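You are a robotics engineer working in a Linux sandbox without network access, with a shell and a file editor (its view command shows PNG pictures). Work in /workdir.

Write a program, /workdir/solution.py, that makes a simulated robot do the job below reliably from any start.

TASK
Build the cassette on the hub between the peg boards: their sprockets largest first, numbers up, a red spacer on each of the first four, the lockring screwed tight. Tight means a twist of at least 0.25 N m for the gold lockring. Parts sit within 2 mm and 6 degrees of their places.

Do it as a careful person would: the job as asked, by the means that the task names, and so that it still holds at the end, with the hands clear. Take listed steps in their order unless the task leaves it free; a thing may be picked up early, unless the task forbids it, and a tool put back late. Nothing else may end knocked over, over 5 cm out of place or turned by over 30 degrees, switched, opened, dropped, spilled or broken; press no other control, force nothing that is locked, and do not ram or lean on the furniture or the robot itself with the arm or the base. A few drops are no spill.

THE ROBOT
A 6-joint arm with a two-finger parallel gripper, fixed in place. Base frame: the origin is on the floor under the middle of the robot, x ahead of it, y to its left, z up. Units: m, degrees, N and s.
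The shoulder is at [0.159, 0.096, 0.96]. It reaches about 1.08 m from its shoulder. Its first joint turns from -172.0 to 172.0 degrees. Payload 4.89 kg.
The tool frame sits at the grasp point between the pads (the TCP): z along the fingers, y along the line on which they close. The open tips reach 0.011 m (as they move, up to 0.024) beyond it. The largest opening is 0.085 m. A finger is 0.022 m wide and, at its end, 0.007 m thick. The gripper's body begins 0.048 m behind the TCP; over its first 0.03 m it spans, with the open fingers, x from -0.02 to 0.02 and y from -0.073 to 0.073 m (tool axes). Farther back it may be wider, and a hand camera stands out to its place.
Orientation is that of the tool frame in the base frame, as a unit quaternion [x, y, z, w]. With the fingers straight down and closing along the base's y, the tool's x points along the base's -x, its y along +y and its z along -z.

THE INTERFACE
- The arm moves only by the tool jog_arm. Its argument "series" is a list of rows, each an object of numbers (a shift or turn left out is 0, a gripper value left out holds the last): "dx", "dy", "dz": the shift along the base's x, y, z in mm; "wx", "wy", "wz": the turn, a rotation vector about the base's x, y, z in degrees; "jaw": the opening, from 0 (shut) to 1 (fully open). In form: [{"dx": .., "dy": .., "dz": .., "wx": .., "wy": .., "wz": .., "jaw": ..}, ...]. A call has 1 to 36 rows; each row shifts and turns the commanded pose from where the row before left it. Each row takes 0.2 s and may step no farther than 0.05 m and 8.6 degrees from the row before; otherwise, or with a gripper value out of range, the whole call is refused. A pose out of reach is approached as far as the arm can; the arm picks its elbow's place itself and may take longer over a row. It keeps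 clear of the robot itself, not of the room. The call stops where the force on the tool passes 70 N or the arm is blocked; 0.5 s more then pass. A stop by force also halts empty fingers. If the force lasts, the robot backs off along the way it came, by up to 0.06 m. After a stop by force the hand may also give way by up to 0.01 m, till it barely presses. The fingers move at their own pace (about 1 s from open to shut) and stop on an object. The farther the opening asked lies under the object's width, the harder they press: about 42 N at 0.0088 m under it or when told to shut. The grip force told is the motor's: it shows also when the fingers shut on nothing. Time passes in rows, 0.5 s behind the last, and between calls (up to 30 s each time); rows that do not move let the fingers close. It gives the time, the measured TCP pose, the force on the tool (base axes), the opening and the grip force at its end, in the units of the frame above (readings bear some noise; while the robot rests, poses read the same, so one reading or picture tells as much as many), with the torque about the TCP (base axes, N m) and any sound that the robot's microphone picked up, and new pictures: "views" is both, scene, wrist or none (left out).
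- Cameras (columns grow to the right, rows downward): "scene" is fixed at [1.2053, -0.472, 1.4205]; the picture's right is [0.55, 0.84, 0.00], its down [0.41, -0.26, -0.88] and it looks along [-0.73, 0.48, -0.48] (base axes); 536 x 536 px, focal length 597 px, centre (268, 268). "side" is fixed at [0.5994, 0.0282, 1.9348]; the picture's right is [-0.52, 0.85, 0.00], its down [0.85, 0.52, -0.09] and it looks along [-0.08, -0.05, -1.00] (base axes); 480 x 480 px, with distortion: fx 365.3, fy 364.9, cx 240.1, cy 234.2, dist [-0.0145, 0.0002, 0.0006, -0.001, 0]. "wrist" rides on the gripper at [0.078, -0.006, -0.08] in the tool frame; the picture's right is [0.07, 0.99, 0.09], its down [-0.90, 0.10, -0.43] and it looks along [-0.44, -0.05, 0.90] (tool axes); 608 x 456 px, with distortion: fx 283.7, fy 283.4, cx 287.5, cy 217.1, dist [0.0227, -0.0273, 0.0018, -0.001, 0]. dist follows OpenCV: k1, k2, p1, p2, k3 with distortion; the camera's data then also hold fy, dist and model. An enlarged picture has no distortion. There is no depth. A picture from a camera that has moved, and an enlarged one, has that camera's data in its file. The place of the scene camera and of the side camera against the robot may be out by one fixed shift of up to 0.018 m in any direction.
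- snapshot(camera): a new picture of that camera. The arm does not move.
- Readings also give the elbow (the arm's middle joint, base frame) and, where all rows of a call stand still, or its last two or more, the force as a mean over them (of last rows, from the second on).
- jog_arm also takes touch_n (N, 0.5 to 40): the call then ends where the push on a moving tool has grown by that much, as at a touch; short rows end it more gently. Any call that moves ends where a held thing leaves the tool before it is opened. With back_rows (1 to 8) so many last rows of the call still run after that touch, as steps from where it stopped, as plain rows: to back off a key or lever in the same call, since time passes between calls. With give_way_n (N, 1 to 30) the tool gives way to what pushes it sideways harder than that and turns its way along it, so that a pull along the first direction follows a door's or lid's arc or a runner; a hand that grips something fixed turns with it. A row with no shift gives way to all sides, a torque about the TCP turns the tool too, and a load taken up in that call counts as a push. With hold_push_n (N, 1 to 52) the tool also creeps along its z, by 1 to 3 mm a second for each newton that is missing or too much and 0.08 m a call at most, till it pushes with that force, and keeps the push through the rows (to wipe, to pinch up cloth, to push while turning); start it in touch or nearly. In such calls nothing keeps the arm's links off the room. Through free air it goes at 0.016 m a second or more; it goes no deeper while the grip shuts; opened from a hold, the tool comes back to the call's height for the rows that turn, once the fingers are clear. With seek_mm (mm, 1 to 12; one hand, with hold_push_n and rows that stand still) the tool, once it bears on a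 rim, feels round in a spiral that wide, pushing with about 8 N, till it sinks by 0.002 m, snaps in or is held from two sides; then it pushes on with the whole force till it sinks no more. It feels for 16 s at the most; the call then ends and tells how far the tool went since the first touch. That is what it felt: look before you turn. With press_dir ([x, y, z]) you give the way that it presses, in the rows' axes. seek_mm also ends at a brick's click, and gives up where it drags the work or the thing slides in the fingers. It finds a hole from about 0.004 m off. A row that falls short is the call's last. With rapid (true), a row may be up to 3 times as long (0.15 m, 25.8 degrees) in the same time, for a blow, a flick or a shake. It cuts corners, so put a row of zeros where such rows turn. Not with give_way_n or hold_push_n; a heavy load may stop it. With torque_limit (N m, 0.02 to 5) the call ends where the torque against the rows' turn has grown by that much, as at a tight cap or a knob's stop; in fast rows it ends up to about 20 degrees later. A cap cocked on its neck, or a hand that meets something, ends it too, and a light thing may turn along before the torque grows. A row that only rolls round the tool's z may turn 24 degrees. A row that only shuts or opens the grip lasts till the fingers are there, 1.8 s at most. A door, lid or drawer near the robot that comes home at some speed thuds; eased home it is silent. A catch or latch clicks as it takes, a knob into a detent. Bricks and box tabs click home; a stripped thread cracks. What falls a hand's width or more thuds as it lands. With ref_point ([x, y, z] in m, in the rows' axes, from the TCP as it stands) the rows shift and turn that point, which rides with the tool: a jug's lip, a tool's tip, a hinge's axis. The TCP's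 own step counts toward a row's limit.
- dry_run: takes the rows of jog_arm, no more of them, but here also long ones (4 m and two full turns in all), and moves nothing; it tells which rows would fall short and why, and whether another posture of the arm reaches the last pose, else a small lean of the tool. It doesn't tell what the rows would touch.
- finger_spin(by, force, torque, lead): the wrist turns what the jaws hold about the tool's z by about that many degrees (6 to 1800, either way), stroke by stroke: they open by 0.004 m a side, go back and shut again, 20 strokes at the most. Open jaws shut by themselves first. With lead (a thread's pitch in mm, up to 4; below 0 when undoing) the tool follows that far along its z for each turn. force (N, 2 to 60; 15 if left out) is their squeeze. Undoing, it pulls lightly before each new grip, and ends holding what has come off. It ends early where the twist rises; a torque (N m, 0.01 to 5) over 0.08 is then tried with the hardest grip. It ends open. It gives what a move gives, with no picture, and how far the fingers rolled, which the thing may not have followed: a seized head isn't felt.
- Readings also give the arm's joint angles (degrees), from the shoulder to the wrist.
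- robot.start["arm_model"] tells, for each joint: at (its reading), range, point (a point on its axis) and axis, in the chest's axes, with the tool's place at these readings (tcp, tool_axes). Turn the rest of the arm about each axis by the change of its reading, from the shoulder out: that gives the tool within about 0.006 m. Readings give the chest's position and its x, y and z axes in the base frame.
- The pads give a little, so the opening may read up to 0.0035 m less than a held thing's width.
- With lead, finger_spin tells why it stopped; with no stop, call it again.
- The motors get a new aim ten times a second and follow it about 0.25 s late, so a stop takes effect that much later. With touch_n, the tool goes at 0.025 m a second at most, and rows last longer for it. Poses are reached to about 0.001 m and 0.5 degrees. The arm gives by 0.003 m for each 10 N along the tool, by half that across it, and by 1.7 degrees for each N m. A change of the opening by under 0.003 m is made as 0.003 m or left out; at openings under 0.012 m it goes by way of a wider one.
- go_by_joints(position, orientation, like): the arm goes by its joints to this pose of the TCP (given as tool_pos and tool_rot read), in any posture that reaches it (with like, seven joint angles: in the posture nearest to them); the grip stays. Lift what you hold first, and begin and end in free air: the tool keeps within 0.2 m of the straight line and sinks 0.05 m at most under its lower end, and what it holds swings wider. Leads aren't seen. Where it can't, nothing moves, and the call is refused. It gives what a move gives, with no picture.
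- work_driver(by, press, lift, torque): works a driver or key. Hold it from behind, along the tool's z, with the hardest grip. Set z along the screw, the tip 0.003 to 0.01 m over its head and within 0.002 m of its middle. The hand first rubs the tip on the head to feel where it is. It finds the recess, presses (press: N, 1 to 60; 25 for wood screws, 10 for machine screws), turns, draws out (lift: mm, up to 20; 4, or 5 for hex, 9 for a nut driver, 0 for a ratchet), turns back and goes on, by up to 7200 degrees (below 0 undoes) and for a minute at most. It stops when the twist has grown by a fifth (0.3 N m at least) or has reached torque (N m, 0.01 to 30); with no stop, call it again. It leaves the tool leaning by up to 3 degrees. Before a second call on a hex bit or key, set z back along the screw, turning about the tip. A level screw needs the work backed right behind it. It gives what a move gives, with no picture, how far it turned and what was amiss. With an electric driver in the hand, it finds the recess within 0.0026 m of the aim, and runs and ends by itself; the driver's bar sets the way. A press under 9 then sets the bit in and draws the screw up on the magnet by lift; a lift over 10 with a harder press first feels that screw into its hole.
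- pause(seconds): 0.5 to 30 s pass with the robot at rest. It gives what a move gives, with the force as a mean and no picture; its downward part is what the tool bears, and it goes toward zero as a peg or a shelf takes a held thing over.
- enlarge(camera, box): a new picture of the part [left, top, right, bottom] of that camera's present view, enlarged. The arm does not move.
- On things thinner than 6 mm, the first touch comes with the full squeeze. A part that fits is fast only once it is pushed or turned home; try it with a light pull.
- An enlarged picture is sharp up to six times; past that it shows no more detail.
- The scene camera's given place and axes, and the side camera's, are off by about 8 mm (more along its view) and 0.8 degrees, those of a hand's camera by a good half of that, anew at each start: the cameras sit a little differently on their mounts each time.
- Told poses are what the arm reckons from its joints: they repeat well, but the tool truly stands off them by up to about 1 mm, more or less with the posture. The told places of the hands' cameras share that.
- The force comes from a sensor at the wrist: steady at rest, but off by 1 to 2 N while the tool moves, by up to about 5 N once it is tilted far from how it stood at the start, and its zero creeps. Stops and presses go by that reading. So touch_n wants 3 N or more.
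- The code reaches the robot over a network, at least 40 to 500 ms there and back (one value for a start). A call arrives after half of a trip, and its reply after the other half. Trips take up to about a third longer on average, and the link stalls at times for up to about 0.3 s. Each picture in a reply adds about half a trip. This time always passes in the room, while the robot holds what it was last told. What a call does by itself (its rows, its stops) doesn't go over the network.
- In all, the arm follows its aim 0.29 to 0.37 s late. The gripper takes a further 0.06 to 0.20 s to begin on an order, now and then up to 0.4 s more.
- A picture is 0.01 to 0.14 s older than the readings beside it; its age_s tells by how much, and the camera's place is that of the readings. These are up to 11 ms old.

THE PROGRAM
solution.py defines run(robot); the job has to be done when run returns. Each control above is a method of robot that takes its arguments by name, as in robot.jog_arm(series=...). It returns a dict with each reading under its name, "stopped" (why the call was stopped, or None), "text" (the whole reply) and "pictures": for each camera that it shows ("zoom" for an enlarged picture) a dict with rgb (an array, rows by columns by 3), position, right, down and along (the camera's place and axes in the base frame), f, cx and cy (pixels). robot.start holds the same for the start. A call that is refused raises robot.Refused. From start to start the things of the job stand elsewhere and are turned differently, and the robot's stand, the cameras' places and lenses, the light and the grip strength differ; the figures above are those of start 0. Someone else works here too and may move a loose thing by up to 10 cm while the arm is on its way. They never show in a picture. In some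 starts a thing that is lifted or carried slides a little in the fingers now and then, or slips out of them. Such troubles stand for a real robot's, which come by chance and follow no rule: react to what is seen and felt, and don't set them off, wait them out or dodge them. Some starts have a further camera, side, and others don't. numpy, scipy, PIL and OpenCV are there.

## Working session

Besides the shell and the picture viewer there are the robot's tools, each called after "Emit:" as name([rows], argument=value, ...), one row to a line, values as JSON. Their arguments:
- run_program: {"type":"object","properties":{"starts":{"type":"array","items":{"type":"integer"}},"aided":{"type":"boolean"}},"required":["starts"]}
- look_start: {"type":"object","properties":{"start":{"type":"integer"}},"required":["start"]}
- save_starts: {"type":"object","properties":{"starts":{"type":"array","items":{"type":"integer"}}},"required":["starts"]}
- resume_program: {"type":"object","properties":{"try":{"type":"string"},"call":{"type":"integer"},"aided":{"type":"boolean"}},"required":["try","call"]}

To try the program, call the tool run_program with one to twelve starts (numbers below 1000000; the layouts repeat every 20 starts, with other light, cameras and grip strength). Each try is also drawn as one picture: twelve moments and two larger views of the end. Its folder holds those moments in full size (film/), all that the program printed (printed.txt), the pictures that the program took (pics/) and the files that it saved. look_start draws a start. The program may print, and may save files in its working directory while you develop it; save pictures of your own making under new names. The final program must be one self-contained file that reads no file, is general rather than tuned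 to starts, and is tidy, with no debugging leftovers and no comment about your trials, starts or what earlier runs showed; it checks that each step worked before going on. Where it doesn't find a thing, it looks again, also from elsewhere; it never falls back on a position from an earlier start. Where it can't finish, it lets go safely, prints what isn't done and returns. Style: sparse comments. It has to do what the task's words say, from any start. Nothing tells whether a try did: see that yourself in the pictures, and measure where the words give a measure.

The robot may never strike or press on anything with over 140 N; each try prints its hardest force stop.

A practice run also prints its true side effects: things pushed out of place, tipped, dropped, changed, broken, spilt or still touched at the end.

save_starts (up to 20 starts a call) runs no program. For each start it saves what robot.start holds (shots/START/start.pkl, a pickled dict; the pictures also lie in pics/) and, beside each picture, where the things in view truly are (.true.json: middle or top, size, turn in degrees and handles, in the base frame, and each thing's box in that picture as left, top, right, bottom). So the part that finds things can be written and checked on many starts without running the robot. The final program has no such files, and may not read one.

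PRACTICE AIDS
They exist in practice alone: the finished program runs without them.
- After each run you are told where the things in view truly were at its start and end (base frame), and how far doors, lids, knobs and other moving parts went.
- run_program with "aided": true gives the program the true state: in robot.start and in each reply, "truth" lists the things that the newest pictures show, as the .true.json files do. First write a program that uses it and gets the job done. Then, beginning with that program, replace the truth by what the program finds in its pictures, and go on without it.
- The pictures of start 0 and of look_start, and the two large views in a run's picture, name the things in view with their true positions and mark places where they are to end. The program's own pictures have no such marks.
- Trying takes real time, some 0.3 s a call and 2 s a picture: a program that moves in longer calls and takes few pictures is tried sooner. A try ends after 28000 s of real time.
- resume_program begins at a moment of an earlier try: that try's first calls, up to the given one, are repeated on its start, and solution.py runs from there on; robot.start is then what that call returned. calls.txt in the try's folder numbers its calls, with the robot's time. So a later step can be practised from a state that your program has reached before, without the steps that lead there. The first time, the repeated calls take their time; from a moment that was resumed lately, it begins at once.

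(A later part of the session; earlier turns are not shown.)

View /workdir/view/a.png

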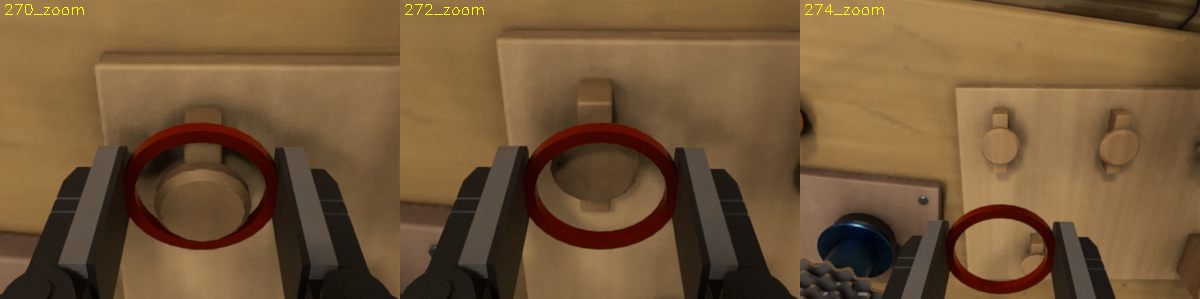

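```bash
cd /workdir && ls && cat mk.sh && wc -l src/*.py && cat src/a_vision.py
```

```text
base.py
bm.py
cal.pkl
dr.py
ed.py
fp.py
lg.py
lk.pkl
lk.py
mk.sh
mont.py
pics
resume.py
rp.py
runs
shots
sl.sh
solution.py
src
src_v1
src_v2
st.py
start0
t1.py
t10.py
t11.pkl
t11.py
t2.py
t3.py
t4.pkl
t4.py
t5.py
t6.pkl
t6.py
t7.py
t8.py
t9.py
tr.py
v0.py
view
vw.py
cat src/a_vision.py src/b_arm.py src/c_job.py src/dev.py $@ > solution.py; python3 -c "import solution"
  481 src/a_vision.py
  151 src/b_arm.py
  513 src/c_job.py
   31 src/dev.py
   35 src/drop.py
   10 src/exp.py
   22 src/res.py
 1243 total
"""Builds a six-speed cassette on its hub. Lengths are in mm, angles in degrees."""
from copy import copy

import cv2
import numpy as np
from numpy.linalg import inv, norm
from scipy.optimize import least_squares
from scipy.spatial.transform import Rotation

TEETH = (21, 19, 17, 15, 13, 11)
SPACERS = 4
SPLINE_PITCH = 40.0
THREAD_PITCH = 1.0
TIGHTENING_TORQUE = 0.33

# Nominal sizes; their common scale is measured on the hub.
HUB_HEIGHT, HUB_RADIUS, HUB_BORE, HUB_SEAT = 106.0, 15.3, 12.5, 28.3
FLANGE_RADIUS, FLANGE_DEPTH = 28.1, 38.2
SPLINE_RADIUS, SPLINE_HALF_WIDTH = 16.7, 2.4
PLATE, GAP, BOARD, TALL_PEG = 2.0, 3.2, 8.0, 53.0

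# Shares of a part's outline that have to lie on edges in a picture.
FAINTLY_SEEN, SEEN, CLEARLY_SEEN = 0.36, 0.48, 0.65


# ---------------------------------------------------------------- geometry

def frame(place=(0, 0, 0), turn=(0, 0, 0)):
    pose = np.eye(4)
    pose[:3, :3] = Rotation.from_rotvec(turn, degrees=True).as_matrix()
    pose[:3, 3] = place
    return pose


def spin(angle, place=(0, 0, 0)):
    return frame(place, (0, 0, angle))


def raised(pose, height):
    return frame((0, 0, height)) @ pose


def put(pose, points):
    return np.asarray(points) @ pose[:3, :3].T + pose[:3, 3]


def turn_between(start, end):
    return Rotation.from_matrix(end[:3, :3] @ start[:3, :3].T).as_rotvec(degrees=True)


def yaw_of(pose):
    return np.degrees(np.arctan2(pose[1, 0] - pose[0, 1], pose[0, 0] + pose[1, 1]))


def tilt_of(pose):
    return np.degrees(np.arccos(np.clip(pose[2, 2], -1, 1)))


def wrap(angle, period):
    return (angle + period / 2) % period - period / 2


def polar(radius, angle, z=0.0):
    angle = np.radians(angle)
    return np.stack(np.broadcast_arrays(radius * np.cos(angle), radius * np.sin(angle), z), -1)


def circle(radius, z=0.0, count=90):
    """An outline: rows of a point and its tangent."""
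    angles = np.arange(count) * 360 / count + 0.7
    return np.hstack([polar(radius, angles, z), polar(1, angles + 90)])


def toothed(count, half_profile):
    """An outline that repeats a mirrored profile of (share of the pitch, radius)."""
    profile = sorted(set(half_profile) | {(-share, radius) for share, radius in half_profile})
    corners = np.array([polar(radius, (k + share) * 360 / count)
                        for k in range(count) for share, radius in profile])
    rows = []
    for corner, side in zip(corners, np.roll(corners, -1, 0) - corners):
        pieces = max(2, round(norm(side) / 1.4))
        rows += [np.r_[corner + side * (k + 0.8) / (pieces + 0.6), side / norm(side)] for k in range(pieces)]
    return np.array(rows)


def scaled(outline, scale):
    return outline * [scale, scale, scale, 1, 1, 1]


def moved(pose, outline):
    return np.hstack([put(pose, outline[:, :3]), outline[:, 3:] @ pose[:3, :3].T])


class Part:
    """A ring-shaped part. Its frame lies in the middle of its top face, x through a lug."""

    def __init__(self, kind, scale, teeth=0):
        self.kind, self.teeth = kind, teeth
        self.name = f"{teeth}T sprocket" if teeth else kind
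        if kind == "sprocket":
            radius = 1.965 * teeth + 1.92
            rim = toothed(teeth, [(0, radius - 4.25), (0.16, radius - 3.58), (0.415, radius)])
            bore = toothed(9, [(0, 15.78), (0.22, 15.82), (0.252, 17.22), (0.42, 17.22)])
            height, band = PLATE + GAP * (teeth == TEETH[-1]), PLATE
            face, collar = (17.2 + radius - 4.25) / 2, (17.2, 20.2)
        elif kind == "spacer":
            radius, height, band, face, collar = 20.87, GAP, GAP, 19.0, ()
            rim, bore = circle(radius), circle(17.2)
        else:
            radius, height, band, face, collar = 19.4, 17.4, 10.55, 14.0, (8.62, 11.05)
            rim, bore = circle(radius), circle(8.62, count=60)
        self.rim, self.bore = scaled(rim, scale), scaled(bore, scale)
        self.face = circle(face * scale)[:, :3]
        self.radius, self.height, self.band = radius * scale, height * scale, band * scale
        self.walls = [(self.rim, self.band, 1), (self.bore, self.band if teeth else self.height, -1)]
        self.collar = [scaled(circle(r, height - band), scale) for r in collar if height > band]
        self.pose, self.face_up = None, not teeth

    def upturned(self):
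        """How a part with a collar on its underside looks when it lies the other way up."""
        other, (inner, outer) = copy(self), self.collar
        beyond = norm(self.rim[:, :2], axis=1) > norm(outer[0, :2]) + 1
        other.walls = [(np.vstack([self.rim[beyond], outer]), 0, 1), (inner, 0, -1)]
        return other


# ------------------------------------------------------------------ vision

def camera_pose(picture):
    pose = frame(np.asarray(picture["position"]) * 1000)
    axes = np.column_stack([picture["right"], picture["down"], picture["along"]])
    pose[:3, :3] = Rotation.from_matrix(axes).as_matrix()
    return pose


class View:
    """An undistorted picture; `fix` corrects the told pose of its camera."""

    def __init__(self, picture, fix):
        self.blinds = []
        self.image = cv2.GaussianBlur(np.asarray(picture["rgb"], np.float32), (0, 0), 0.8)
        self.size = np.array(self.image.shape[1::-1])
        self.focal = picture["f"]
        self.centre = np.array([picture["cx"], picture["cy"]]) - 0.5
        self.told = camera_pose(picture)
        self.pose = self.told @ fix

    @property
    def eye(self):
        return self.pose[:3, 3]

    def pixels(self, points):
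        local = put(inv(self.pose), points)
        return self.centre + self.focal * local[..., :2] / np.maximum(local[..., 2:], 1.0)

    def inside(self, pixels, margin=0):
        return ((pixels >= margin) & (pixels <= self.size - 1 - margin)).all(-1)

    def colours(self, pixels, image=None):
        image = self.image if image is None else image
        pixels = np.clip(pixels, -1, 5000).astype(np.float32)
        return cv2.remap(image, pixels, None, cv2.INTER_LINEAR, borderMode=cv2.BORDER_REPLICATE)

    def flatten(self, plane, half, step):
        """A square of a plane seen straight on: its colours, its points and which are in view."""
        ticks = np.arange(-half, half + step / 2, step)
        points = put(plane, np.dstack([*np.meshgrid(ticks, ticks), np.zeros((len(ticks),) * 2)]))
        pixels = self.pixels(points)
        blur = 0.4 * step * self.focal / norm(plane[:3, 3] - self.eye)
        return self.colours(pixels, cv2.GaussianBlur(self.image, (0, 0), blur)), points, self.inside(pixels)

    def edges(self, outline, reach):
        """The best edge across each point of an outline: pixels, normals and weights."""
        pixels = self.pixels(outline[:, :3])
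        along = self.pixels(outline[:, :3] + 0.1 * outline[:, 3:]) - pixels
        along /= norm(along, axis=1, keepdims=True) + 1e-9
        normals = along[:, ::-1] * [1, -1]
        steps = np.arange(-reach - 2, reach + 3)
        line = pixels[:, None] + steps[:, None] * normals[:, None]
        profile = sum(self.colours(line + k * along[:, None]) for k in (-1.5, 0, 1.5)) / 3
        slope = norm(profile[:, 2:] - profile[:, :-2], axis=2) / 2
        before, here, after = slope[:, :-2], slope[:, 1:-1], slope[:, 2:]
        contrast = (here / (norm(profile[:, 2:-2], axis=2) + 40)) ** 2
        strength = np.where((here >= before) & (here > after), contrast / (contrast + 0.025 ** 2), 0)
        peak = 0.5 * (before - after) / np.minimum(before - 2 * here + after, -1e-6)
        shift = steps[2:-2] + np.clip(peak, -0.5, 0.5)
        best = np.arange(len(outline)), (strength * np.exp(-0.5 * (shift / reach) ** 2)).argmax(1)
        return pixels + shift[best][:, None] * normals, normals, strength[best] * self.inside(pixels, reach + 3)

    def shown(self, walls, pose):
        """Those upper and lower edges of a part's walls that are in sight, and the share of the upper."""
        eye = put(inv(pose), self.eye)
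        tops, feet = np.vstack([top for top, _, _ in walls]), []
        for top, depth, side in walls:
            rays = eye - top[:, :3]
            facing = side * (top[:, 4] * rays[:, 0] - top[:, 3] * rays[:, 1]) / norm(rays, axis=1)
            passing = norm(top[:, :2] + rays[:, :2] * depth / (eye[2] + depth), axis=1) - norm(top[:, :2], axis=1)
            apart = facing * depth * self.focal / norm(eye) > 3
            feet.append(top[apart & (side * passing > 0)] - [0, 0, depth, 0, 0, 0])
        outline = np.vstack([tops] + feet)
        points = put(pose, outline[:, :3])
        seen = self.inside(self.pixels(points), 5)
        for hides in self.blinds:
            seen &= ~hides(points, self.eye)
        share = seen[:len(tops)].mean()
        return outline[seen] if share > 0.1 else outline, share

    def misses(self, points, edges):
        pixels, normals, _ = edges
        return ((self.pixels(points) - pixels) * normals).sum(1)

    def support(self, outline, slack=1.2):
        """The share of an outline that lies on edges."""
        edges = self.edges(outline, 2)
        return np.mean(edges[2] * np.exp(-(self.misses(outline[:, :3], edges) / slack) ** 2))


def hues(colours):
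    """How red, how yellow and how blue colours are, whatever their brightness."""
    red, green, blue = np.moveaxis(np.log(colours + 8), -1, 0)
    return red - green, green - blue, blue - red


def edge_field(image):
    """Edge directions as doubled angles, so that either contrast counts alike."""
    logs = np.log(image + 12)
    slope = (cv2.Sobel(logs, -1, 1, 0) + 1j * cv2.Sobel(logs, -1, 0, 1)) / 8
    return (slope ** 2).sum(2) / ((abs(slope) ** 2).sum(2) + 0.07 ** 2)


def match(view, plane, half, step, outline, sizes=(1.0,), turns=(0.0,), count=1):
    """Rough (score, pose) pairs of a flat outline that lies parallel to a plane."""
    extent = norm(outline[:, :2], axis=1).max() * max(sizes)
    image, points, seen = view.flatten(plane, half + extent, step)
    field = edge_field(image) * seen
    border = int(extent / step) + 2
    best = np.full(seen.shape, -1.0)
    choice = np.zeros(seen.shape + (2,))
    for size in sizes:
        for turn in turns:
            shape = moved(spin(turn), scaled(outline, size))
            kernel = np.zeros((2 * border + 1,) * 2, np.complex64)
            cells = np.round(shape[:, 1::-1] / step).astype(int) + border
            np.add.at(kernel, tuple(cells.T), -(shape[:, 3] + 1j * shape[:, 4]) ** 2 / len(shape))
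            score = sum(cv2.filter2D(np.ascontiguousarray(half_of(field)), -1, half_of(kernel),
                                     borderType=cv2.BORDER_CONSTANT) for half_of in (np.real, np.imag))
            choice[score > best] = size, turn
            best = np.maximum(best, score)
    found = []
    for _ in range(count):
        cell = np.unravel_index(best.argmax(), best.shape)
        size, turn = choice[cell]
        pose = plane @ spin(turn)
        pose[:3, 3] = view.eye + (points[cell] - view.eye) / size
        found.append((best[cell], pose))
        best[norm(points - points[cell], axis=2) < extent / 2] = -1
    return found


def match_part(view, part, plane, half, step, sizes, count=1):
    if part.teeth:
        return match(view, plane, half, step, part.rim, sizes, np.arange(8) * 45 / part.teeth, count)
    return match(view, plane, half, step, np.vstack([part.rim, part.bore]), sizes, count=count)


def refine(view, walls, pose, reaches, stiffness=0.03):
    """Pulls walls onto the edges within reach; `stiffness` resists tilting them."""
    damping = np.diag([0.003, 0.003, 0.003, stiffness, stiffness, 10.0])
    for reach in reaches:
        reach = max(2, round(reach * view.focal / norm(pose[:3, 3] - view.eye)))
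        outline = view.shown(walls, pose)[0]
        points = outline[:, :3]
        edges = _, normals, weights = view.edges(moved(pose, outline), reach)
        total = np.zeros(6)
        for _ in range(4):
            seen = inv(view.pose) @ pose
            local = put(seen, points)
            slopes = np.c_[normals, -(normals * local[:, :2]).sum(1) / local[:, 2]] * view.focal / local[:, 2:]
            slopes = slopes @ seen[:3, :3]
            slopes = np.hstack([slopes, np.radians(np.cross(points, slopes))])
            misses = view.misses(put(pose, points), edges)
            weighted = slopes.T * weights ** 2 / (1 + (4 * misses / reach) ** 2)
            step = -np.linalg.solve(weighted @ slopes + damping, weighted @ misses + damping @ total)
            step /= max(1, norm(step) / 4)
            pose, total = pose @ frame(step[:3], step[3:]), total + step
    return pose


def borne_out(view, walls, pose, slack=1.2):
    outline, share = view.shown(walls, pose)
    return view.support(moved(pose, outline), slack) * min(1, share / 0.45)


def fit_part(view, part, pose):
    """How well the picture bears out a part near a rough pose, and its exact pose."""
    walls = part.walls[:1] if part.teeth else part.walls

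    def pulled(start, *reaches):
        end = refine(view, walls, start, reaches, 0.5)
        return borne_out(view, walls, end), end

    best = best_of([pulled(pose, 0.7, 0.5, 0.4), pulled(pose, 1.8, 1.2, 0.8, 0.5, 0.4)])
    # The upper edge of a wall is easily taken for its lower one.
    eye, wall = put(inv(pose), view.eye), min(part.band, GAP)
    across = np.degrees(np.arctan2(eye[1], eye[0])) + 90
    nudges = [frame((0, 0, (near + far) * wall / 2), polar(np.degrees((far - near) * wall / 2 / part.radius), across))
              for near, far in ((1, 0), (1, 1), (0, 1), (-1, 0), (-1, -1))]
    pose = best_of([best] + [pulled(best[1] @ nudge, 0.8, 0.5, 0.4) for nudge in nudges])[1]
    if part.teeth:
        options = [pose @ spin(k * 360 / part.teeth) for k in range(part.teeth // np.gcd(part.teeth, 9))]
        scores = [borne_out(view, part.walls[1:], option, 2.0) for option in options]
        pose = options[np.argmax(scores) if max(scores) > scores[0] + 0.02 else 0]
    pose = refine(view, part.walls, pose, (0.4, 0.25, 0.2))
    return borne_out(view, part.walls, pose), pose


def best_of(options):
    return max(options, key=lambda option: option[0])


def tilts(*angles):
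    """Tilts by these angles in all directions."""
    return [frame(turn=polar(angle, way)) for angle in angles
            for way in np.linspace(0, 360, max(1, round(angle / 2)), endpoint=False)]


def locate(view, part, guess, half, stages=((0,), (12, 24), (36,))):
    """Like fit_part, for a part that may be some way off the guess and tilted against it."""
    best = fit_part(view, part, guess)
    for angles in stages:
        if best[0] > CLEARLY_SEEN:
            break
        sizes = np.arange(0.91, 1.2, 0.03 if any(angles) else 0.015)
        rough = [match_part(view, part, guess @ lean, half, 0.8 if any(angles) else 0.6, sizes)[0] for lean in tilts(*angles)]
        rough.sort(key=lambda option: -option[0])
        best = best_of([best] + [fit_part(view, part, pose) for _, pose in rough[:4]])
        best = best_of([best, fit_part(view, part, best[1])])
    return best


def wood_colour(view):
    sample = view.image[::8, ::8].reshape(-1, 3)
    warmth = sample[:, 0] - sample[:, 2]
    return np.median(sample[warmth >= np.median(warmth)], axis=0)


def colour_fits(view, part, pose, wood):
    """Whether the face has the part's colour, judged against that of the bench."""
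    face = np.median(view.colours(view.pixels(put(pose, part.face))[None])[0], axis=0)
    red, yellow, blue = np.subtract(hues(face), hues(wood))
    if part.kind == "spacer":
        return red > 0.35
    if part.kind == "lockring":
        return red < 0.35 and yellow > 0.15
    return blue > 0.15 and face[2] > 0.3 * wood[2]


def has_lugs(view, part, pose):
    """Whether a sprocket's bore shows the flanks of its lugs, which a plain cog lacks."""
    radial = abs((part.bore[:, :2] * part.bore[:, 3:5]).sum(1)) > 0.7 * norm(part.bore[:, :2], axis=1)
    log('  lugs', np.mean([borne_out(view, [(outline, 0, -1)], pose) for outline in (part.bore, part.bore[radial])]))
    return np.mean([borne_out(view, [(outline, 0, -1)], pose) for outline in (part.bore, part.bore[radial])]) > FAINTLY_SEEN


def shows_number(view, part, pose):
    """Whether thin dark strokes show on a sprocket's face; its back is blank."""
    image, points, seen = view.flatten(pose, part.radius, 0.15)
    shade = np.log(image.mean(2) + 8)
    strokes = cv2.morphologyEx(shade, cv2.MORPH_BLACKHAT, np.ones((13, 13), np.uint8))
    radii = norm(points - pose[:3, 3], axis=2)
    face = (radii > norm(part.bore[:, :2], axis=1).max() + 0.45) & (radii < norm(part.rim[:, :2], axis=1).min() - 0.45)
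    log('  ink', 100 * np.mean(strokes[face & seen] > 0.13))
    return np.mean(strokes[face & seen] > 0.13) > 0.006


def clearances(view, plane, half):
    """Points of a plane, each with its distance from the nearest thing or edge."""
    step = 2.0
    image, points, seen = view.flatten(plane, half, step)
    _, labels, stats, _ = cv2.connectedComponentsWithStats((abs(edge_field(image)) > 0.75).astype(np.uint8))
    bare = np.pad(((labels == 0) | (stats[labels, 4] < 50)) & seen, 1).astype(np.uint8)
    return points.reshape(-1, 3), step * cv2.distanceTransform(bare, cv2.DIST_L2, 5)[1:-1, 1:-1].ravel()


def hub_top(scale):
    return scaled(np.vstack([circle(HUB_BORE), circle(HUB_RADIUS)]), scale)


def blue_spots(view, plane, half):
    """Middles of the hub-sized blue patches on a plane."""
    step = 2.0
    image, points, seen = view.flatten(plane, half, step)
    blue = hues(image)[2]
    mask = ((blue > max(np.median(blue[seen]) + 0.9, 0.0)) & seen).astype(np.uint8)
    count, labels, stats, _ = cv2.connectedComponentsWithStats(cv2.morphologyEx(mask, cv2.MORPH_CLOSE, np.ones((5, 5))))
    return [points[labels == k].mean(0) for k in range(1, count)
            if stats[k, 4] * step ** 2 > 500 and 35 < stats[k, 2:4].max() * step < 150]


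def hub_pixel(view, guess):
    score, pose = match(view, frame(guess), 25, 0.4, hub_top(1), np.arange(0.82, 1.21, 0.02))[0]
    return view.pixels(pose[:3, 3])


def triangulate_hub(views, guess):
    pixels = [hub_pixel(view, guess) for view in views]
    return least_squares(lambda x: np.ravel([view.pixels(x) for view in views]) - np.ravel(pixels), guess).x


def calibrate(views, guess):
    """Finds the hub's top, the parts' scale and the camera's true seat from views of the hub."""
    rough = [hub_pixel(view, guess) for view in views]
    outline = np.vstack([hub_top(1), circle(FLANGE_RADIUS, -FLANGE_DEPTH, 24)])

    def apply(x):
        for view in views:
            view.pose = view.told @ frame(x[:3], x[3:6])
        return [x[:3] / 4, x[3:6] / 0.5]

    def centre_errors(x):
        return np.concatenate(apply(x) + [view.pixels(x[6:9]) - pixel for view, pixel in zip(views, rough)])

    def shape(x, lines=outline):
        return moved(frame(x[6:9]), scaled(lines, x[9] / 100))

    x = least_squares(centre_errors, np.r_[np.zeros(6), guess], loss="soft_l1").x
    apply(x)
    options = [np.r_[x, percent] for percent in np.arange(90, 110, 0.5)]
    x = max(options, key=lambda option: sum(view.support(shape(option), 2.5) for view in views))
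    for reach in (6, 4, 3, 2):
        found = [view.edges(shape(x), reach) for view in views]

        def edge_errors(y):
            points = shape(y)[:, :3]
            return np.concatenate(apply(y) + [view.misses(points, e) * e[2] for view, e in zip(views, found)])

        x = least_squares(edge_errors, x, loss="cauchy", max_nfev=20).x
        apply(x)
    support = np.median([view.support(shape(x, hub_top(1))) for view in views])
    return support, frame(x[:3], x[3:6]), x[6:9], x[9] / 100


def spline_angle(views, top, scale):
    """The direction of one spline, from the upright edges on the freehub's side."""
    angles = np.arange(0, 360, 0.25)
    depths = np.arange(-25, -5, 0.25)[:, None] * scale
    total = np.zeros(len(angles))
    for view in views:
        towards = view.eye - top
        if norm(towards[:2]) < 0.4 * towards[2]:
            continue
        facing = wrap(angles - np.degrees(np.arctan2(towards[1], towards[0])), 360)
        for radius, is_foot in ((np.hypot(SPLINE_RADIUS, SPLINE_HALF_WIDTH), False), (HUB_RADIUS, True)):
            shade = np.log(view.colours(view.pixels(top + polar(radius * scale, angles, depths))).mean((0, 2)) + 5)
            slope = np.sqrt(abs(np.roll(shade, 2) - np.roll(shade, -2)))
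            offset = round(np.degrees(np.arcsin(SPLINE_HALF_WIDTH / radius)) * 4)
            for side in (-1, 1):
                shown = np.clip((65 - abs(facing)) / 20, 0, 1)
                if is_foot:
                    shown = shown * np.clip(-side * facing / 20, 0, 1)
                total += shown * (np.roll(slope, -side * offset) - slope[abs(facing) < 60].mean())
    return angles[total.reshape(9, -1).sum(0).argmax()]


def behind_box(pose, spans):
    """A test for points that a box hides from an eye."""
    def hides(points, eye):
        start, end = put(inv(pose), points), put(inv(pose), eye)
        cuts = (np.transpose(spans)[:, None] - start) / (end - start + 1e-9)
        return np.maximum(cuts.min(0).max(1), 0) < np.minimum(cuts.max(0).min(1), 1)
    return hides


def behind_post(top, radius):
    """A test for points that an upright post hides from an eye above it."""
    def hides(points, eye):
        start = (points - top)[:, :2]
        rays = (eye - points)[:, :2] * np.maximum(top[2] - points[:, 2:], 0) / (eye[2] - points[:, 2:])
        share = np.clip(-(start * rays).sum(1) / ((rays ** 2).sum(1) + 1e-9), 0, 1)
        return norm(start + share[:, None] * rays, axis=1) < np.minimum(radius, norm(start, axis=1) - 0.3)
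    return hides
```

```bash
cd /workdir && cat src/b_arm.py && cat src/dev.py
```

```text
# --------------------------------------------------------------------- arm

OPENING, PAD_HALF_WIDTH, SQUEEZE = 85.1, 11.0, 14.0
DOWN = frame(turn=(0, 180, 0))
FIRST_JOINT = np.array([60.0, 0.0, 960.0])
WRIST_BACK, WRIST_ASIDE, WRIST_LINK, STRETCH = 242.0, 134.0, 100.0, 806.0


class Trouble(Exception):
    """A step did not work out."""


def tip_reach(opening):
    """How far the fingertips stand out beyond the TCP."""
    return 11 + np.sqrt(57.15 ** 2 - (opening / 2 - 5) ** 2) - 43.1


def hand_boxes(opening):
    """One side of the hand as spans in the tool frame: finger, links, body, wrist and camera."""
    inner, tip = opening / 2, tip_reach(opening)
    return [((-PAD_HALF_WIDTH, PAD_HALF_WIDTH), (inner, inner + 8), (tip - 38, tip)),
            ((-20, 20), (inner - 4, inner + 26), (-48, tip - 38)),
            ((-20, 20), (0, 73), (-78, -48)),
            ((-40, 40), (0, 45), (-150, -78)),
            ((55, 100), (0, 28), (-110, -68))]


def hand_points(opening):
    grids = [np.meshgrid(*[np.linspace(*span, 7) for span in box]) for box in hand_boxes(opening)]
    points = np.vstack([np.stack(grid, -1).reshape(-1, 3) for grid in grids])
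    return np.vstack([points, points * [1, -1, 1]])


def backed(tool, distance):
    return tool @ frame((0, 0, -distance))


def upright(place, yaw):
    return spin(yaw, place) @ DOWN


def heading(tool):
    return yaw_of(tool @ DOWN)


def posture(tool):
    """For a tool pose: by how much it overstretches the arm, and the angle of the last joint."""
    wrist = backed(tool, WRIST_BACK)[:3, 3] - FIRST_JOINT
    bearing = np.arctan2(wrist[1], wrist[0]) - np.arcsin(min(1, WRIST_ASIDE / norm(wrist[:2])))
    aside = polar(1, np.degrees(bearing) + 90)
    link = np.cross(tool[:3, 2], aside)
    link /= norm(link)
    excess = norm(wrist - WRIST_ASIDE * aside - WRIST_LINK * link) - STRETCH
    return excess, np.degrees(np.arctan2(link @ tool[:3, 1], -link @ tool[:3, 0]))


def within_reach(tool):
    inward = (FIRST_JOINT - tool[:3, 3]) * [1, 1, 0]
    return frame(inward / norm(inward) * 1.2 * max(0, posture(tool)[0])) @ tool


def subdivided(poses, step):
    """Short steps along the straight ways from pose to pose."""
    steps = []
    for start, end in zip(poses, poses[1:]):
        place, shift, turn = start[:3, 3], (end - start)[:3, 3], turn_between(start, end)
        count = int(np.ceil(max(norm(shift) / step, norm(turn) / 7.5, 1) - 1e-6))
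        steps += [frame(place + shift * k / count, turn * k / count) @ frame(-place) @ start for k in range(1, count + 1)]
    return steps


class Arm:
    def __init__(self, robot):
        self.robot = robot
        self.read(robot.start)
        self.lens = robot.snapshot(camera="wrist")["pictures"]["wrist"]
        self.aim, self.asked = self.pose.copy(), self.opening
        self.mount = inv(self.pose) @ camera_pose(self.lens)
        self.fix = np.eye(4)
        self.blinds = []

    def read(self, reply):
        self.reply = reply
        self.pose = frame(np.multiply(reply["tool_pos"], 1000), Rotation.from_quat(reply["tool_rot"]).as_rotvec(degrees=True))
        self.force = np.array(reply.get("mean force", reply["contact_force"]))
        self.opening = reply["grip_width"] * 1000

    def move(self, *poses, step=22.0, rest=1, **options):
        """Goes straight from pose to pose; tells whether it got to the last."""
        aims = [self.aim] + subdivided([self.aim, *poses], step)
        rows = [dict(zip(("dx", "dy", "dz", "wx", "wy", "wz"), np.r_[(end - start)[:3, 3], turn_between(start, end)].tolist()))
                for start, end in zip(aims, aims[1:])]
        rows += [{"dx": 0.0}] * rest
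        aims += aims[-1:] * rest
        for first in range(0, len(rows), 36):
            self.read(self.robot.jog_arm(series=rows[first:first + 36], **options))
            self.aim = aims[min(first + 36, len(rows))].copy()
            lag = self.pose[:3, 3] - self.aim[:3, 3]
            slack = 3 if "out of reach" in self.reply["text"] else 8
            if not self.reply["stopped"] and max(norm(lag), norm(turn_between(self.pose, self.aim))) > 3: log('   LAG', lag, turn_between(self.pose, self.aim), self.force, first, len(rows))
            if self.reply["stopped"] or max(norm(lag), norm(turn_between(self.pose, self.aim))) > slack:
                self.aim = self.pose.copy()
                return False
        if rest and norm(self.force) < 2.5:
            self.aim[:3, 3] += 0.2 * lag
        return True

    def go(self, *poses, **options):
        if not self.move(*poses, **options):
            raise Trouble(self.reply["stopped"] or "a pose was out of reach")

    def settle(self, pose):
        """Goes to a pose as exactly as the arm's steps allow."""
        self.go(pose, step=4, rest=2, touch_n=15)
        for _ in range(3):
            if norm(self.pose[:2, 3] - pose[:2, 3]) < 0.6 and abs(self.pose[2, 3] - pose[2, 3]) < 0.7:
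                break
            self.aim[:3, 3] += 0.5 * (self.pose[:3, 3] - self.aim[:3, 3])
            self.go(pose, rest=2)
        self.aim[:3, 3] = pose[:3, 3]

    def grip(self, opening):
        self.asked = opening
        self.read(self.robot.jog_arm(series=[{"jaw": float(np.clip(opening / OPENING, 0, 1))}, {"dx": 0.0}]))
        if self.reply["stopped"]:
            self.aim = self.pose.copy()

    def twist(self, torque):
        """Screws on what is between the fingers; tells why that stopped, if it did."""
        self.read(self.robot.finger_spin(by=1800, force=30, torque=torque, lead=THREAD_PITCH))
        self.aim = self.pose.copy()
        log(' spin', self.reply['text'][self.reply['text'].find('fingers rolled'):].replace('\n', ' | '), self.pose[:3, 3], self.reply['joint angles'][-1])
        return self.reply["stopped"]

    def look(self, target=None, radius=0.0):
        """The hand camera's picture, enlarged round a point if one is given."""
        size = np.array(self.lens["rgb"].shape[1::-1])
        middle, half = size / 2, size / 2 - [8, 6]
        if target is not None:
            local = put(inv(self.pose @ self.mount @ self.fix), target + circle(radius)[:, :3])
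            pixels = [self.lens["cx"], self.lens["cy"]] + self.lens["f"] * local[:, :2] / np.maximum(local[:, 2:], 20)
            half = half * np.clip((np.ptp(pixels, axis=0) / 2 / half).max(), 0.17, 1)
            middle = np.clip((pixels.min(0) + pixels.max(0)) / 2, half, size - half)
        box = np.round(np.r_[middle - half, middle + half]).astype(int).tolist()
        view = View(self.robot.enlarge(camera="wrist", box=box)["pictures"]["zoom"], self.fix)
        self.pose = view.told @ inv(self.mount)
        view.blinds = self.blinds + [behind_box(self.pose @ spin(side), box)
                                     for side in (0, 180) for box in hand_boxes(self.opening)[:2]]
        return view


import pickle as _pickle, traceback as _tb
_LOG = []
_VIEWS = []
np.set_printoptions(precision=2, suppress=True, linewidth=200, legacy='1.25')
def log(*a):
    _LOG.append(' '.join(f'{x:.2f}' if isinstance(x, (float, np.floating)) else str(x) for x in a))
_look = Arm.look
def _look2(self, target=None, radius=0.0):
    v = _look(self, target, radius)
    _VIEWS.append((len(_LOG), target, self.fix, self.pose))
    log(f'   #view {len(_VIEWS) - 1} t={self.reply["time_s"]}')
    return v
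Arm.look = _look2
_read = Arm.read
def _read2(self, reply):
    _read(self, reply)
    extra = [l for l in reply['text'].split('\n') if l.split(':')[0] not in ('time_s', 'tool_pos', 'tool_rot', 'contact_force', 'mean force', 'torque', 'grip_width', 'grasp_force', 'joint angles', 'elbow', 'chest position', 'chest axes', 'fingers rolled', 'strokes') and not l.startswith('joints allow')]
    if extra: log('   NOTE', reply['time_s'], ' | '.join(extra)[:200])
Arm.read = _read2
_run = run
def run(robot):
    try:
        _run(robot)
    except Exception:
        log('CRASH', _tb.format_exc())
        raise
    finally:
        open('log.txt', 'w').write('\n'.join(_LOG) + '\n')
        _pickle.dump(_VIEWS, open('views.pkl', 'wb'))
```

```bash
cd /workdir && sed -n 1,270p src/c_job.py
```

```text
# --------------------------------------------------------------------- job

BOARD_SPOTS = ((0, -190), (0, 190), (-60, 0))
WIDER_SPOTS = ((-130, -230), (-130, 230), (30, 0), (-30, -340), (-70, 320))


class Lost(Trouble):
    """A thing is nowhere to be seen."""


def apart(one, other):
    return norm(one[:2, 3] - other[:2, 3])


def touching(points, posts):
    """How many points lie inside upright posts given as (pose of the top, radius, height)."""
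    count = 0
    for top, radius, height in posts:
        offsets = points - top[:3, 3]
        count += np.sum((norm(offsets[:, :2], axis=1) < radius) & (offsets[:, 2] < 0) & (offsets[:, 2] > -height))
    return count


class Job:
    def __init__(self, robot):
        self.arm = Arm(robot)
        self.hub = self.held = self.origin = self.lost_near = self.wood = self.spot = None
        self.waiting, self.stack, self.homes, self.misses = [], [], [], []
        self.tight, self.twists = False, 0

    # ---- the hub

    def find_hub(self):
        arm = self.arm
        bench = arm.reply["chest position"][2] * 1000 - 80
        for yaw in (0, -30, 30, -15, 15, -50, 50):
            arm.go(upright(polar(440, yaw, bench + 350), yaw))
            options = []
            for spot in blue_spots(arm.look(), spin(yaw, polar(620, yaw, bench + 45)), 380):
                top = frame((*spot[:2], bench + HUB_HEIGHT))
                options += match(arm.look(top[:3, 3], 70), top, 45, 0.6, hub_top(1), np.arange(0.85, 1.16, 0.03))
                log('blue', yaw, spot, options[-1][0], options[-1][1][:3, 3])
                options[-1] = options[-1][0], spot
            if options and best_of(options)[0] > 0.3 and self.measure_hub(best_of(options)[1]):
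                return
        raise Lost("the hub was not found")

    def measure_hub(self, spot):
        arm = self.arm
        eye = (DOWN @ arm.mount)[:3, 3]
        arm.move(upright(spot + [0, 0, 270] - eye, 0))
        score, flange = match(arm.look(spot, 75), frame(spot + [0, 0, 23]), 45, 0.7, circle(FLANGE_RADIUS),
                              np.arange(0.9, 1.16, 0.02))[0]
        if score < 0.5:
            return False
        first = guess = np.r_[flange[:2, 3], spot[2] + 23 + FLANGE_DEPTH]

        def view_from(pose, radius):
            arm.go(pose, rest=2)
            return arm.look(guess - [0, 0, 12], radius)

        views = [view_from(upright(guess + offset, 0), 48) for offset in ([0, 0, 170] - eye, [0, 0, 130])]
        guess = triangulate_hub(views, guess)
        if norm(guess - first) > 35:
            return False
        for turn, lean in ((0, (0, 0)), (80, (0, 0)), (0, (22, 0)), (0, (0, -18)), (0, (-22, 0)), (-80, (0, 0))):
            above = upright((0, 0, 58 if any(lean) else 45), 0)
            views.append(view_from(spin(turn, guess) @ frame(turn=(*lean, 0)) @ above, 38))
        support, fix, top, scale = calibrate(views, guess)
        log('hub', score, support, fix[:3, 3], top, 'guess', first - top, guess - top, f'{scale:.4f}')
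        if support < 0.45:
            arm.go(upright(guess + [0, 0, 150], 0))
            return False
        arm.fix, arm.blinds, self.scale = fix, [behind_post(top, 16.3 * scale)], scale
        self.hub = spin(spline_angle(views, top, scale) + SPLINE_PITCH / 2, top)
        log('spline', yaw_of(self.hub), [float(spline_angle([v], top, scale)) for v in views[2:]])
        self.bench = self.floor = top[2] - HUB_HEIGHT * scale
        self.level = top[2] - HUB_SEAT * scale
        self.cruise, self.lost_near = top[2] + 55, top[:2]
        return True

    def on_hub(self, pose):
        return apart(pose, self.hub) < 20 and pose[2, 3] > self.level - 10

    def seat_of(self, part):
        return frame((*self.hub[:2, 3], self.level + (part.band if part.kind == "lockring" else part.height)))

    def is_seated(self, part, pose, aside=1.5, above=1.3, tilt=3):
        offset = (pose - self.seat_of(part))[:3, 3]
        if self.on_hub(pose) and pose is part.pose and tilt == 3: log(' seat', offset, tilt_of(pose), wrap(yaw_of(pose) - yaw_of(self.hub), 40))
        return norm(offset[:2]) < aside and abs(offset[2]) < above and tilt_of(pose) < tilt

    # ---- finding parts

    def travel(self, goal, feel=False):
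        """Backs out, crosses above everything and goes in; to a new place it feels its way."""
        arm = self.arm
        height = max(self.cruise, min(goal[2, 3], arm.aim[2, 3]))
        out, into = [backed(pose, np.clip((height - pose[2, 3]) / -pose[2, 2], 0, 80)) for pose in (arm.aim, goal)]
        start, end = [raised(pose, max(0, height - pose[2, 3])) for pose in (out, into)]
        turn = wrap(heading(end) - heading(start), 360)
        turn += 360 * round((posture(start)[1] - posture(end)[1] - turn) / 360)
        halfway = [upright((start + end)[:3, 3] / 2, heading(start) + turn / 2)] * int(abs(turn) > 100)
        way = subdivided([arm.aim, *map(within_reach, (out, start, *halfway, end, into, goal))], 22)
        arm.go(*map(within_reach, way), rest=2, **({"touch_n": 10} if feel else {}))

    def carry(self, goal):
        """Brings a part to the hub, low over the pegs as far as it can."""
        start, distance = self.arm.aim, apart(self.arm.aim, goal)
        if norm(turn_between(start, goal)[:2]) > 5 or distance < 70:
            return self.travel(goal)
        low = max(start[2, 3], self.bench + TALL_PEG * self.scale + tip_reach(self.arm.opening) + 16)
        stops = [(distance, low), (150, low), (110, goal[2, 3])] if distance > 150 else [(distance, goal[2, 3])]
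        way = [frame((*(goal - start)[:2, 3] * (1 - left / distance), z - start[2, 3])) @ start for left, z in stops]
        self.arm.go(*map(within_reach, way), goal, rest=2)

    def is_new_place(self, pose):
        return all(apart(pose, known) > 12 for known in self.homes + [self.hub]) or tilt_of(pose) > 5

    def recognise(self, part, guess, half):
        """Looks closely at a place and notes the part's pose if it is there."""
        view = self.arm.look(guess[:3, 3], part.radius + half + 2)
        support, pose = locate(view, part, guess, half)
        face_up = part.face_up
        if part.collar:
            upturned = locate(view, part.upturned(), guess, half, [(0,)])
            face_up = support > upturned[0]
            support, pose = best_of([(support, pose), upturned])
        log(part.name, 'seen', support, pose[:3, 3], 'off', pose[:3, 3] - guess[:3, 3], 'tilt', tilt_of(pose), 'yaw', yaw_of(pose), colour_fits(view, part, pose, self.wood))
        if support < (FAINTLY_SEEN if self.is_seated(part, pose) else SEEN) or pose[2, 3] < self.bench - 8:
            return False
        if not part.teeth:
            if not colour_fits(view, part, pose, self.wood):
                return False
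        elif not self.on_hub(pose) and (face_up or not part.collar):
            if not has_lugs(view, part, pose):
                return False
            if not part.collar:
                face_up = shows_number(view, part, pose)
        part.pose, part.face_up = pose, face_up
        return True

    def scan(self, parts, place, half, angles=(0,)):
        """Looks from high up for those parts whose pose is not known."""
        wanted = {part.name: part for part in parts if part.pose is None}.values()
        if not wanted:
            return
        middle = frame((*place, self.bench + 25))
        self.arm.grip(OPENING)
        self.travel(middle @ upright((-50, 0, 250), 0))
        view = self.arm.look(middle[:3, 3], half)
        if self.wood is None:
            self.wood = wood_colour(view)
        sightings = [(score, pose, part.name) for part in wanted for lean in tilts(*angles)
                     for score, pose in match_part(view, part, middle @ lean, 1.25 * half, 0.9, np.arange(0.93, 1.13, 0.027), 5)
                     if score > 0.3 and colour_fits(view, part, pose, self.wood)]
        sightings.sort(key=lambda sighting: -sighting[0])
        log('sightings', [(n[:3], round(s, 2), *np.round(p[:3, 3]).astype(int).tolist()) for s, p, n in sightings[:10]])
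        tried = []
        for score, rough, name in sightings:
            part = next((part for part in parts if part.name == name and part.pose is None), None)
            ruled_out = [other.pose for other in self.waiting if other.pose is not None and (other in parts or other.name == name)]
            ruled_out += [pose for pose, other in tried if other == name]
            if part is None or any(apart(rough, pose) < 12 for pose in ruled_out):
                continue
            if len(tried) == 4 or (len(parts) > 1 and score < 0.42):
                break
            if not self.recognise(part, rough, 10):
                tried.append((rough, name))

    def confirm(self, part, guess, turns=(0, 50, -50)):
        """Whether the part is seen from close above a place, from one side or another."""
        for turn in turns:
            self.travel(upright((*guess[:2, 3], self.cruise), turn), self.is_new_place(guess))
            if self.recognise(part, guess, 18):
                return True
        return False

    def find(self, part):
        if part.pose is not None:
            self.lost_near = part.pose[:2, 3]
            if self.confirm(part, part.pose):
                return
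        log('SEARCH', part.name)
        self.arm.grip(OPENING)
        if self.confirm(part, self.seat_of(part), (0,)) or self.confirm(part, raised(self.hub, part.band), (50, -50)):
            return
        centre = self.hub[:2, 3]
        searches = [(self.lost_near, 130, angles) for angles in ((0, 14), (28, 42))]
        searches += [(centre + spot, 185, (0,)) for spot in BOARD_SPOTS + WIDER_SPOTS]
        searches += [(centre + spot, 185, (14, 28)) for spot in BOARD_SPOTS]
        for search in searches:
            part.pose = None
            self.scan([part], *search)
            if part.pose is not None and self.confirm(part, part.pose):
                return
        raise Lost(f"the {part.name} was not found")

    # ---- picking

    def grasp(self, part, leans, facing):
        """The tool pose and width that take a part by its rim, clear of what stands around."""
        pose, width, turns = part.pose, 2 * part.radius, np.arange(0, 360, 15) - yaw_of(part.pose)
        if part.teeth:
            # The toothed rim bears on the pads like a twelve-sided ring.
            width, turns = 2 * (part.radius - 0.65) * np.cos(np.radians(15)), np.arange(15, 360, 30)
        overhang = np.clip(self.hub[2, 3] - self.floor - 5.3, 4.5, 9)
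        full = part.band - 2 if part.kind == "lockring" else part.band + overhang
        holds = [(abs(lean) + 4 * (full - depth), frame(turn=(0, lean, 0)) @ frame((0, 0, -depth)), depth)
                 for lean in leans for depth in np.arange(full, 4.4, -1)]
        # A thin part that lies flat can only be pinched by the corners of leaning pads.
        for lean in filter(None, leans):
            ahead = np.clip(2 * part.band / 3 / np.tan(np.radians(2 * lean)), -5, 5)
            corner = frame((ahead, 0, -part.band), (0, lean, 0)) @ frame((-PAD_HALF_WIDTH * np.sign(lean), 0, 0))
            holds.append((abs(lean) + 35, corner, part.band / np.cos(np.radians(lean))))
        options = []
        for turn in turns:
            for cost, hold, depth in holds:
                tool = pose @ spin(turn) @ hold @ upright((0, 0, tip_reach(width)), 0)
                excess, wrist_turn = posture(backed(tool, depth + 8))
                cost += abs(wrap(heading(tool) - facing, 360)) / 8 + 2 * max(0, tilt_of(tool @ DOWN) - 12)
                cost += 25 * sum((tool[:3, 1] @ miss[:3, 1]) ** 10 for miss in self.misses if apart(tool, miss) < 15)
                if abs(wrist_turn) < 166:
                    options.append((cost + 10 * max(0, excess), tool, depth))

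        underside = put(pose, circle(part.radius, -part.height)[:, :3])[:, 2].min()
        ground = np.clip(underside, self.bench - 2, self.bench + BOARD * self.scale) - 0.4
        hub = [(self.hub, SPLINE_RADIUS + 1, 110), (raised(self.hub, -FLANGE_DEPTH + 3), FLANGE_RADIUS + 3, 70)]
        hub += [(other.pose, other.radius + 3, 14) for other in self.stack if other.teeth]
        loose = [(raised(home, 2), 19, 60) for home in self.homes if apart(home, pose) > 8 and home[2, 3] > self.bench + 20]
        loose += [(other.pose, other.radius + 2, 18) for other in self.waiting[1:] if other.pose is not None]
        hand = np.vstack([hand_points(width), hand_points(min(width + 9, OPENING))])
        swept = np.vstack([hand - [0, 0, back] for back in (0, 7, 35, 70)])
        best = np.inf, None, None
        for cost, tool, depth in sorted(options, key=lambda option: option[0]):
            if cost < best[0]:
                cost += 60 * max(0, ground - put(tool, hand)[:, 2].min())
            if cost < best[0]:
                cost += 20 * np.sqrt(touching(put(tool, hand), loose))
            if cost < best[0]:
                cost += 100 * np.sqrt(touching(put(tool, swept), hub))
            if cost < best[0]:
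                best = cost, tool, depth
        _, tool, depth = best
        log(' grasp', best[0], 'depth', depth, 'heading', heading(tool), 'tilt', tilt_of(tool @ DOWN), 'ground', ground - self.bench)
        return tool, width, depth, depth < full

    def straddle(self, tool, width, depth, clearance=4.0):
        """Lowers the open fingers round the part. With little room, one goes first and nudges it along."""
        arm = self.arm
        room = arm.opening - width
        if room > 6.5:
            way = [backed(tool, depth + clearance), tool]
        else:
            first = min(depth, 6)
            pad = frame((0, arm.opening / 2, tip_reach(width) - first))
            steps = [(1.6, -clearance, 6), (1.6, first, 6), (-0.8, first, 6), (-2, first, 2), (room / 2 - 2, first, 0), (room / 2 - 2, depth, 0)]
            way = [tool @ frame((0, gap - room / 2, sunk - depth)) @ pad @ frame(turn=(lean, 0, 0)) @ inv(pad)
                   for gap, sunk, lean in steps]
        arm.settle(way[0])
        arm.move(*way[1:], step=2 if room > 6.5 else 0.8, touch_n=6)
        log(' at', (inv(tool) @ arm.pose)[:3, 3], arm.force, 'room', room)
        return -(inv(tool) @ arm.pose)[2, 3]

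    def pick(self, part, leans=(0, -10, 10, -20, 20, -32, 32), facing=0):
        arm = self.arm
        before = part.pose
        tool, width, depth, shallow = self.grasp(part, leans, facing)
```

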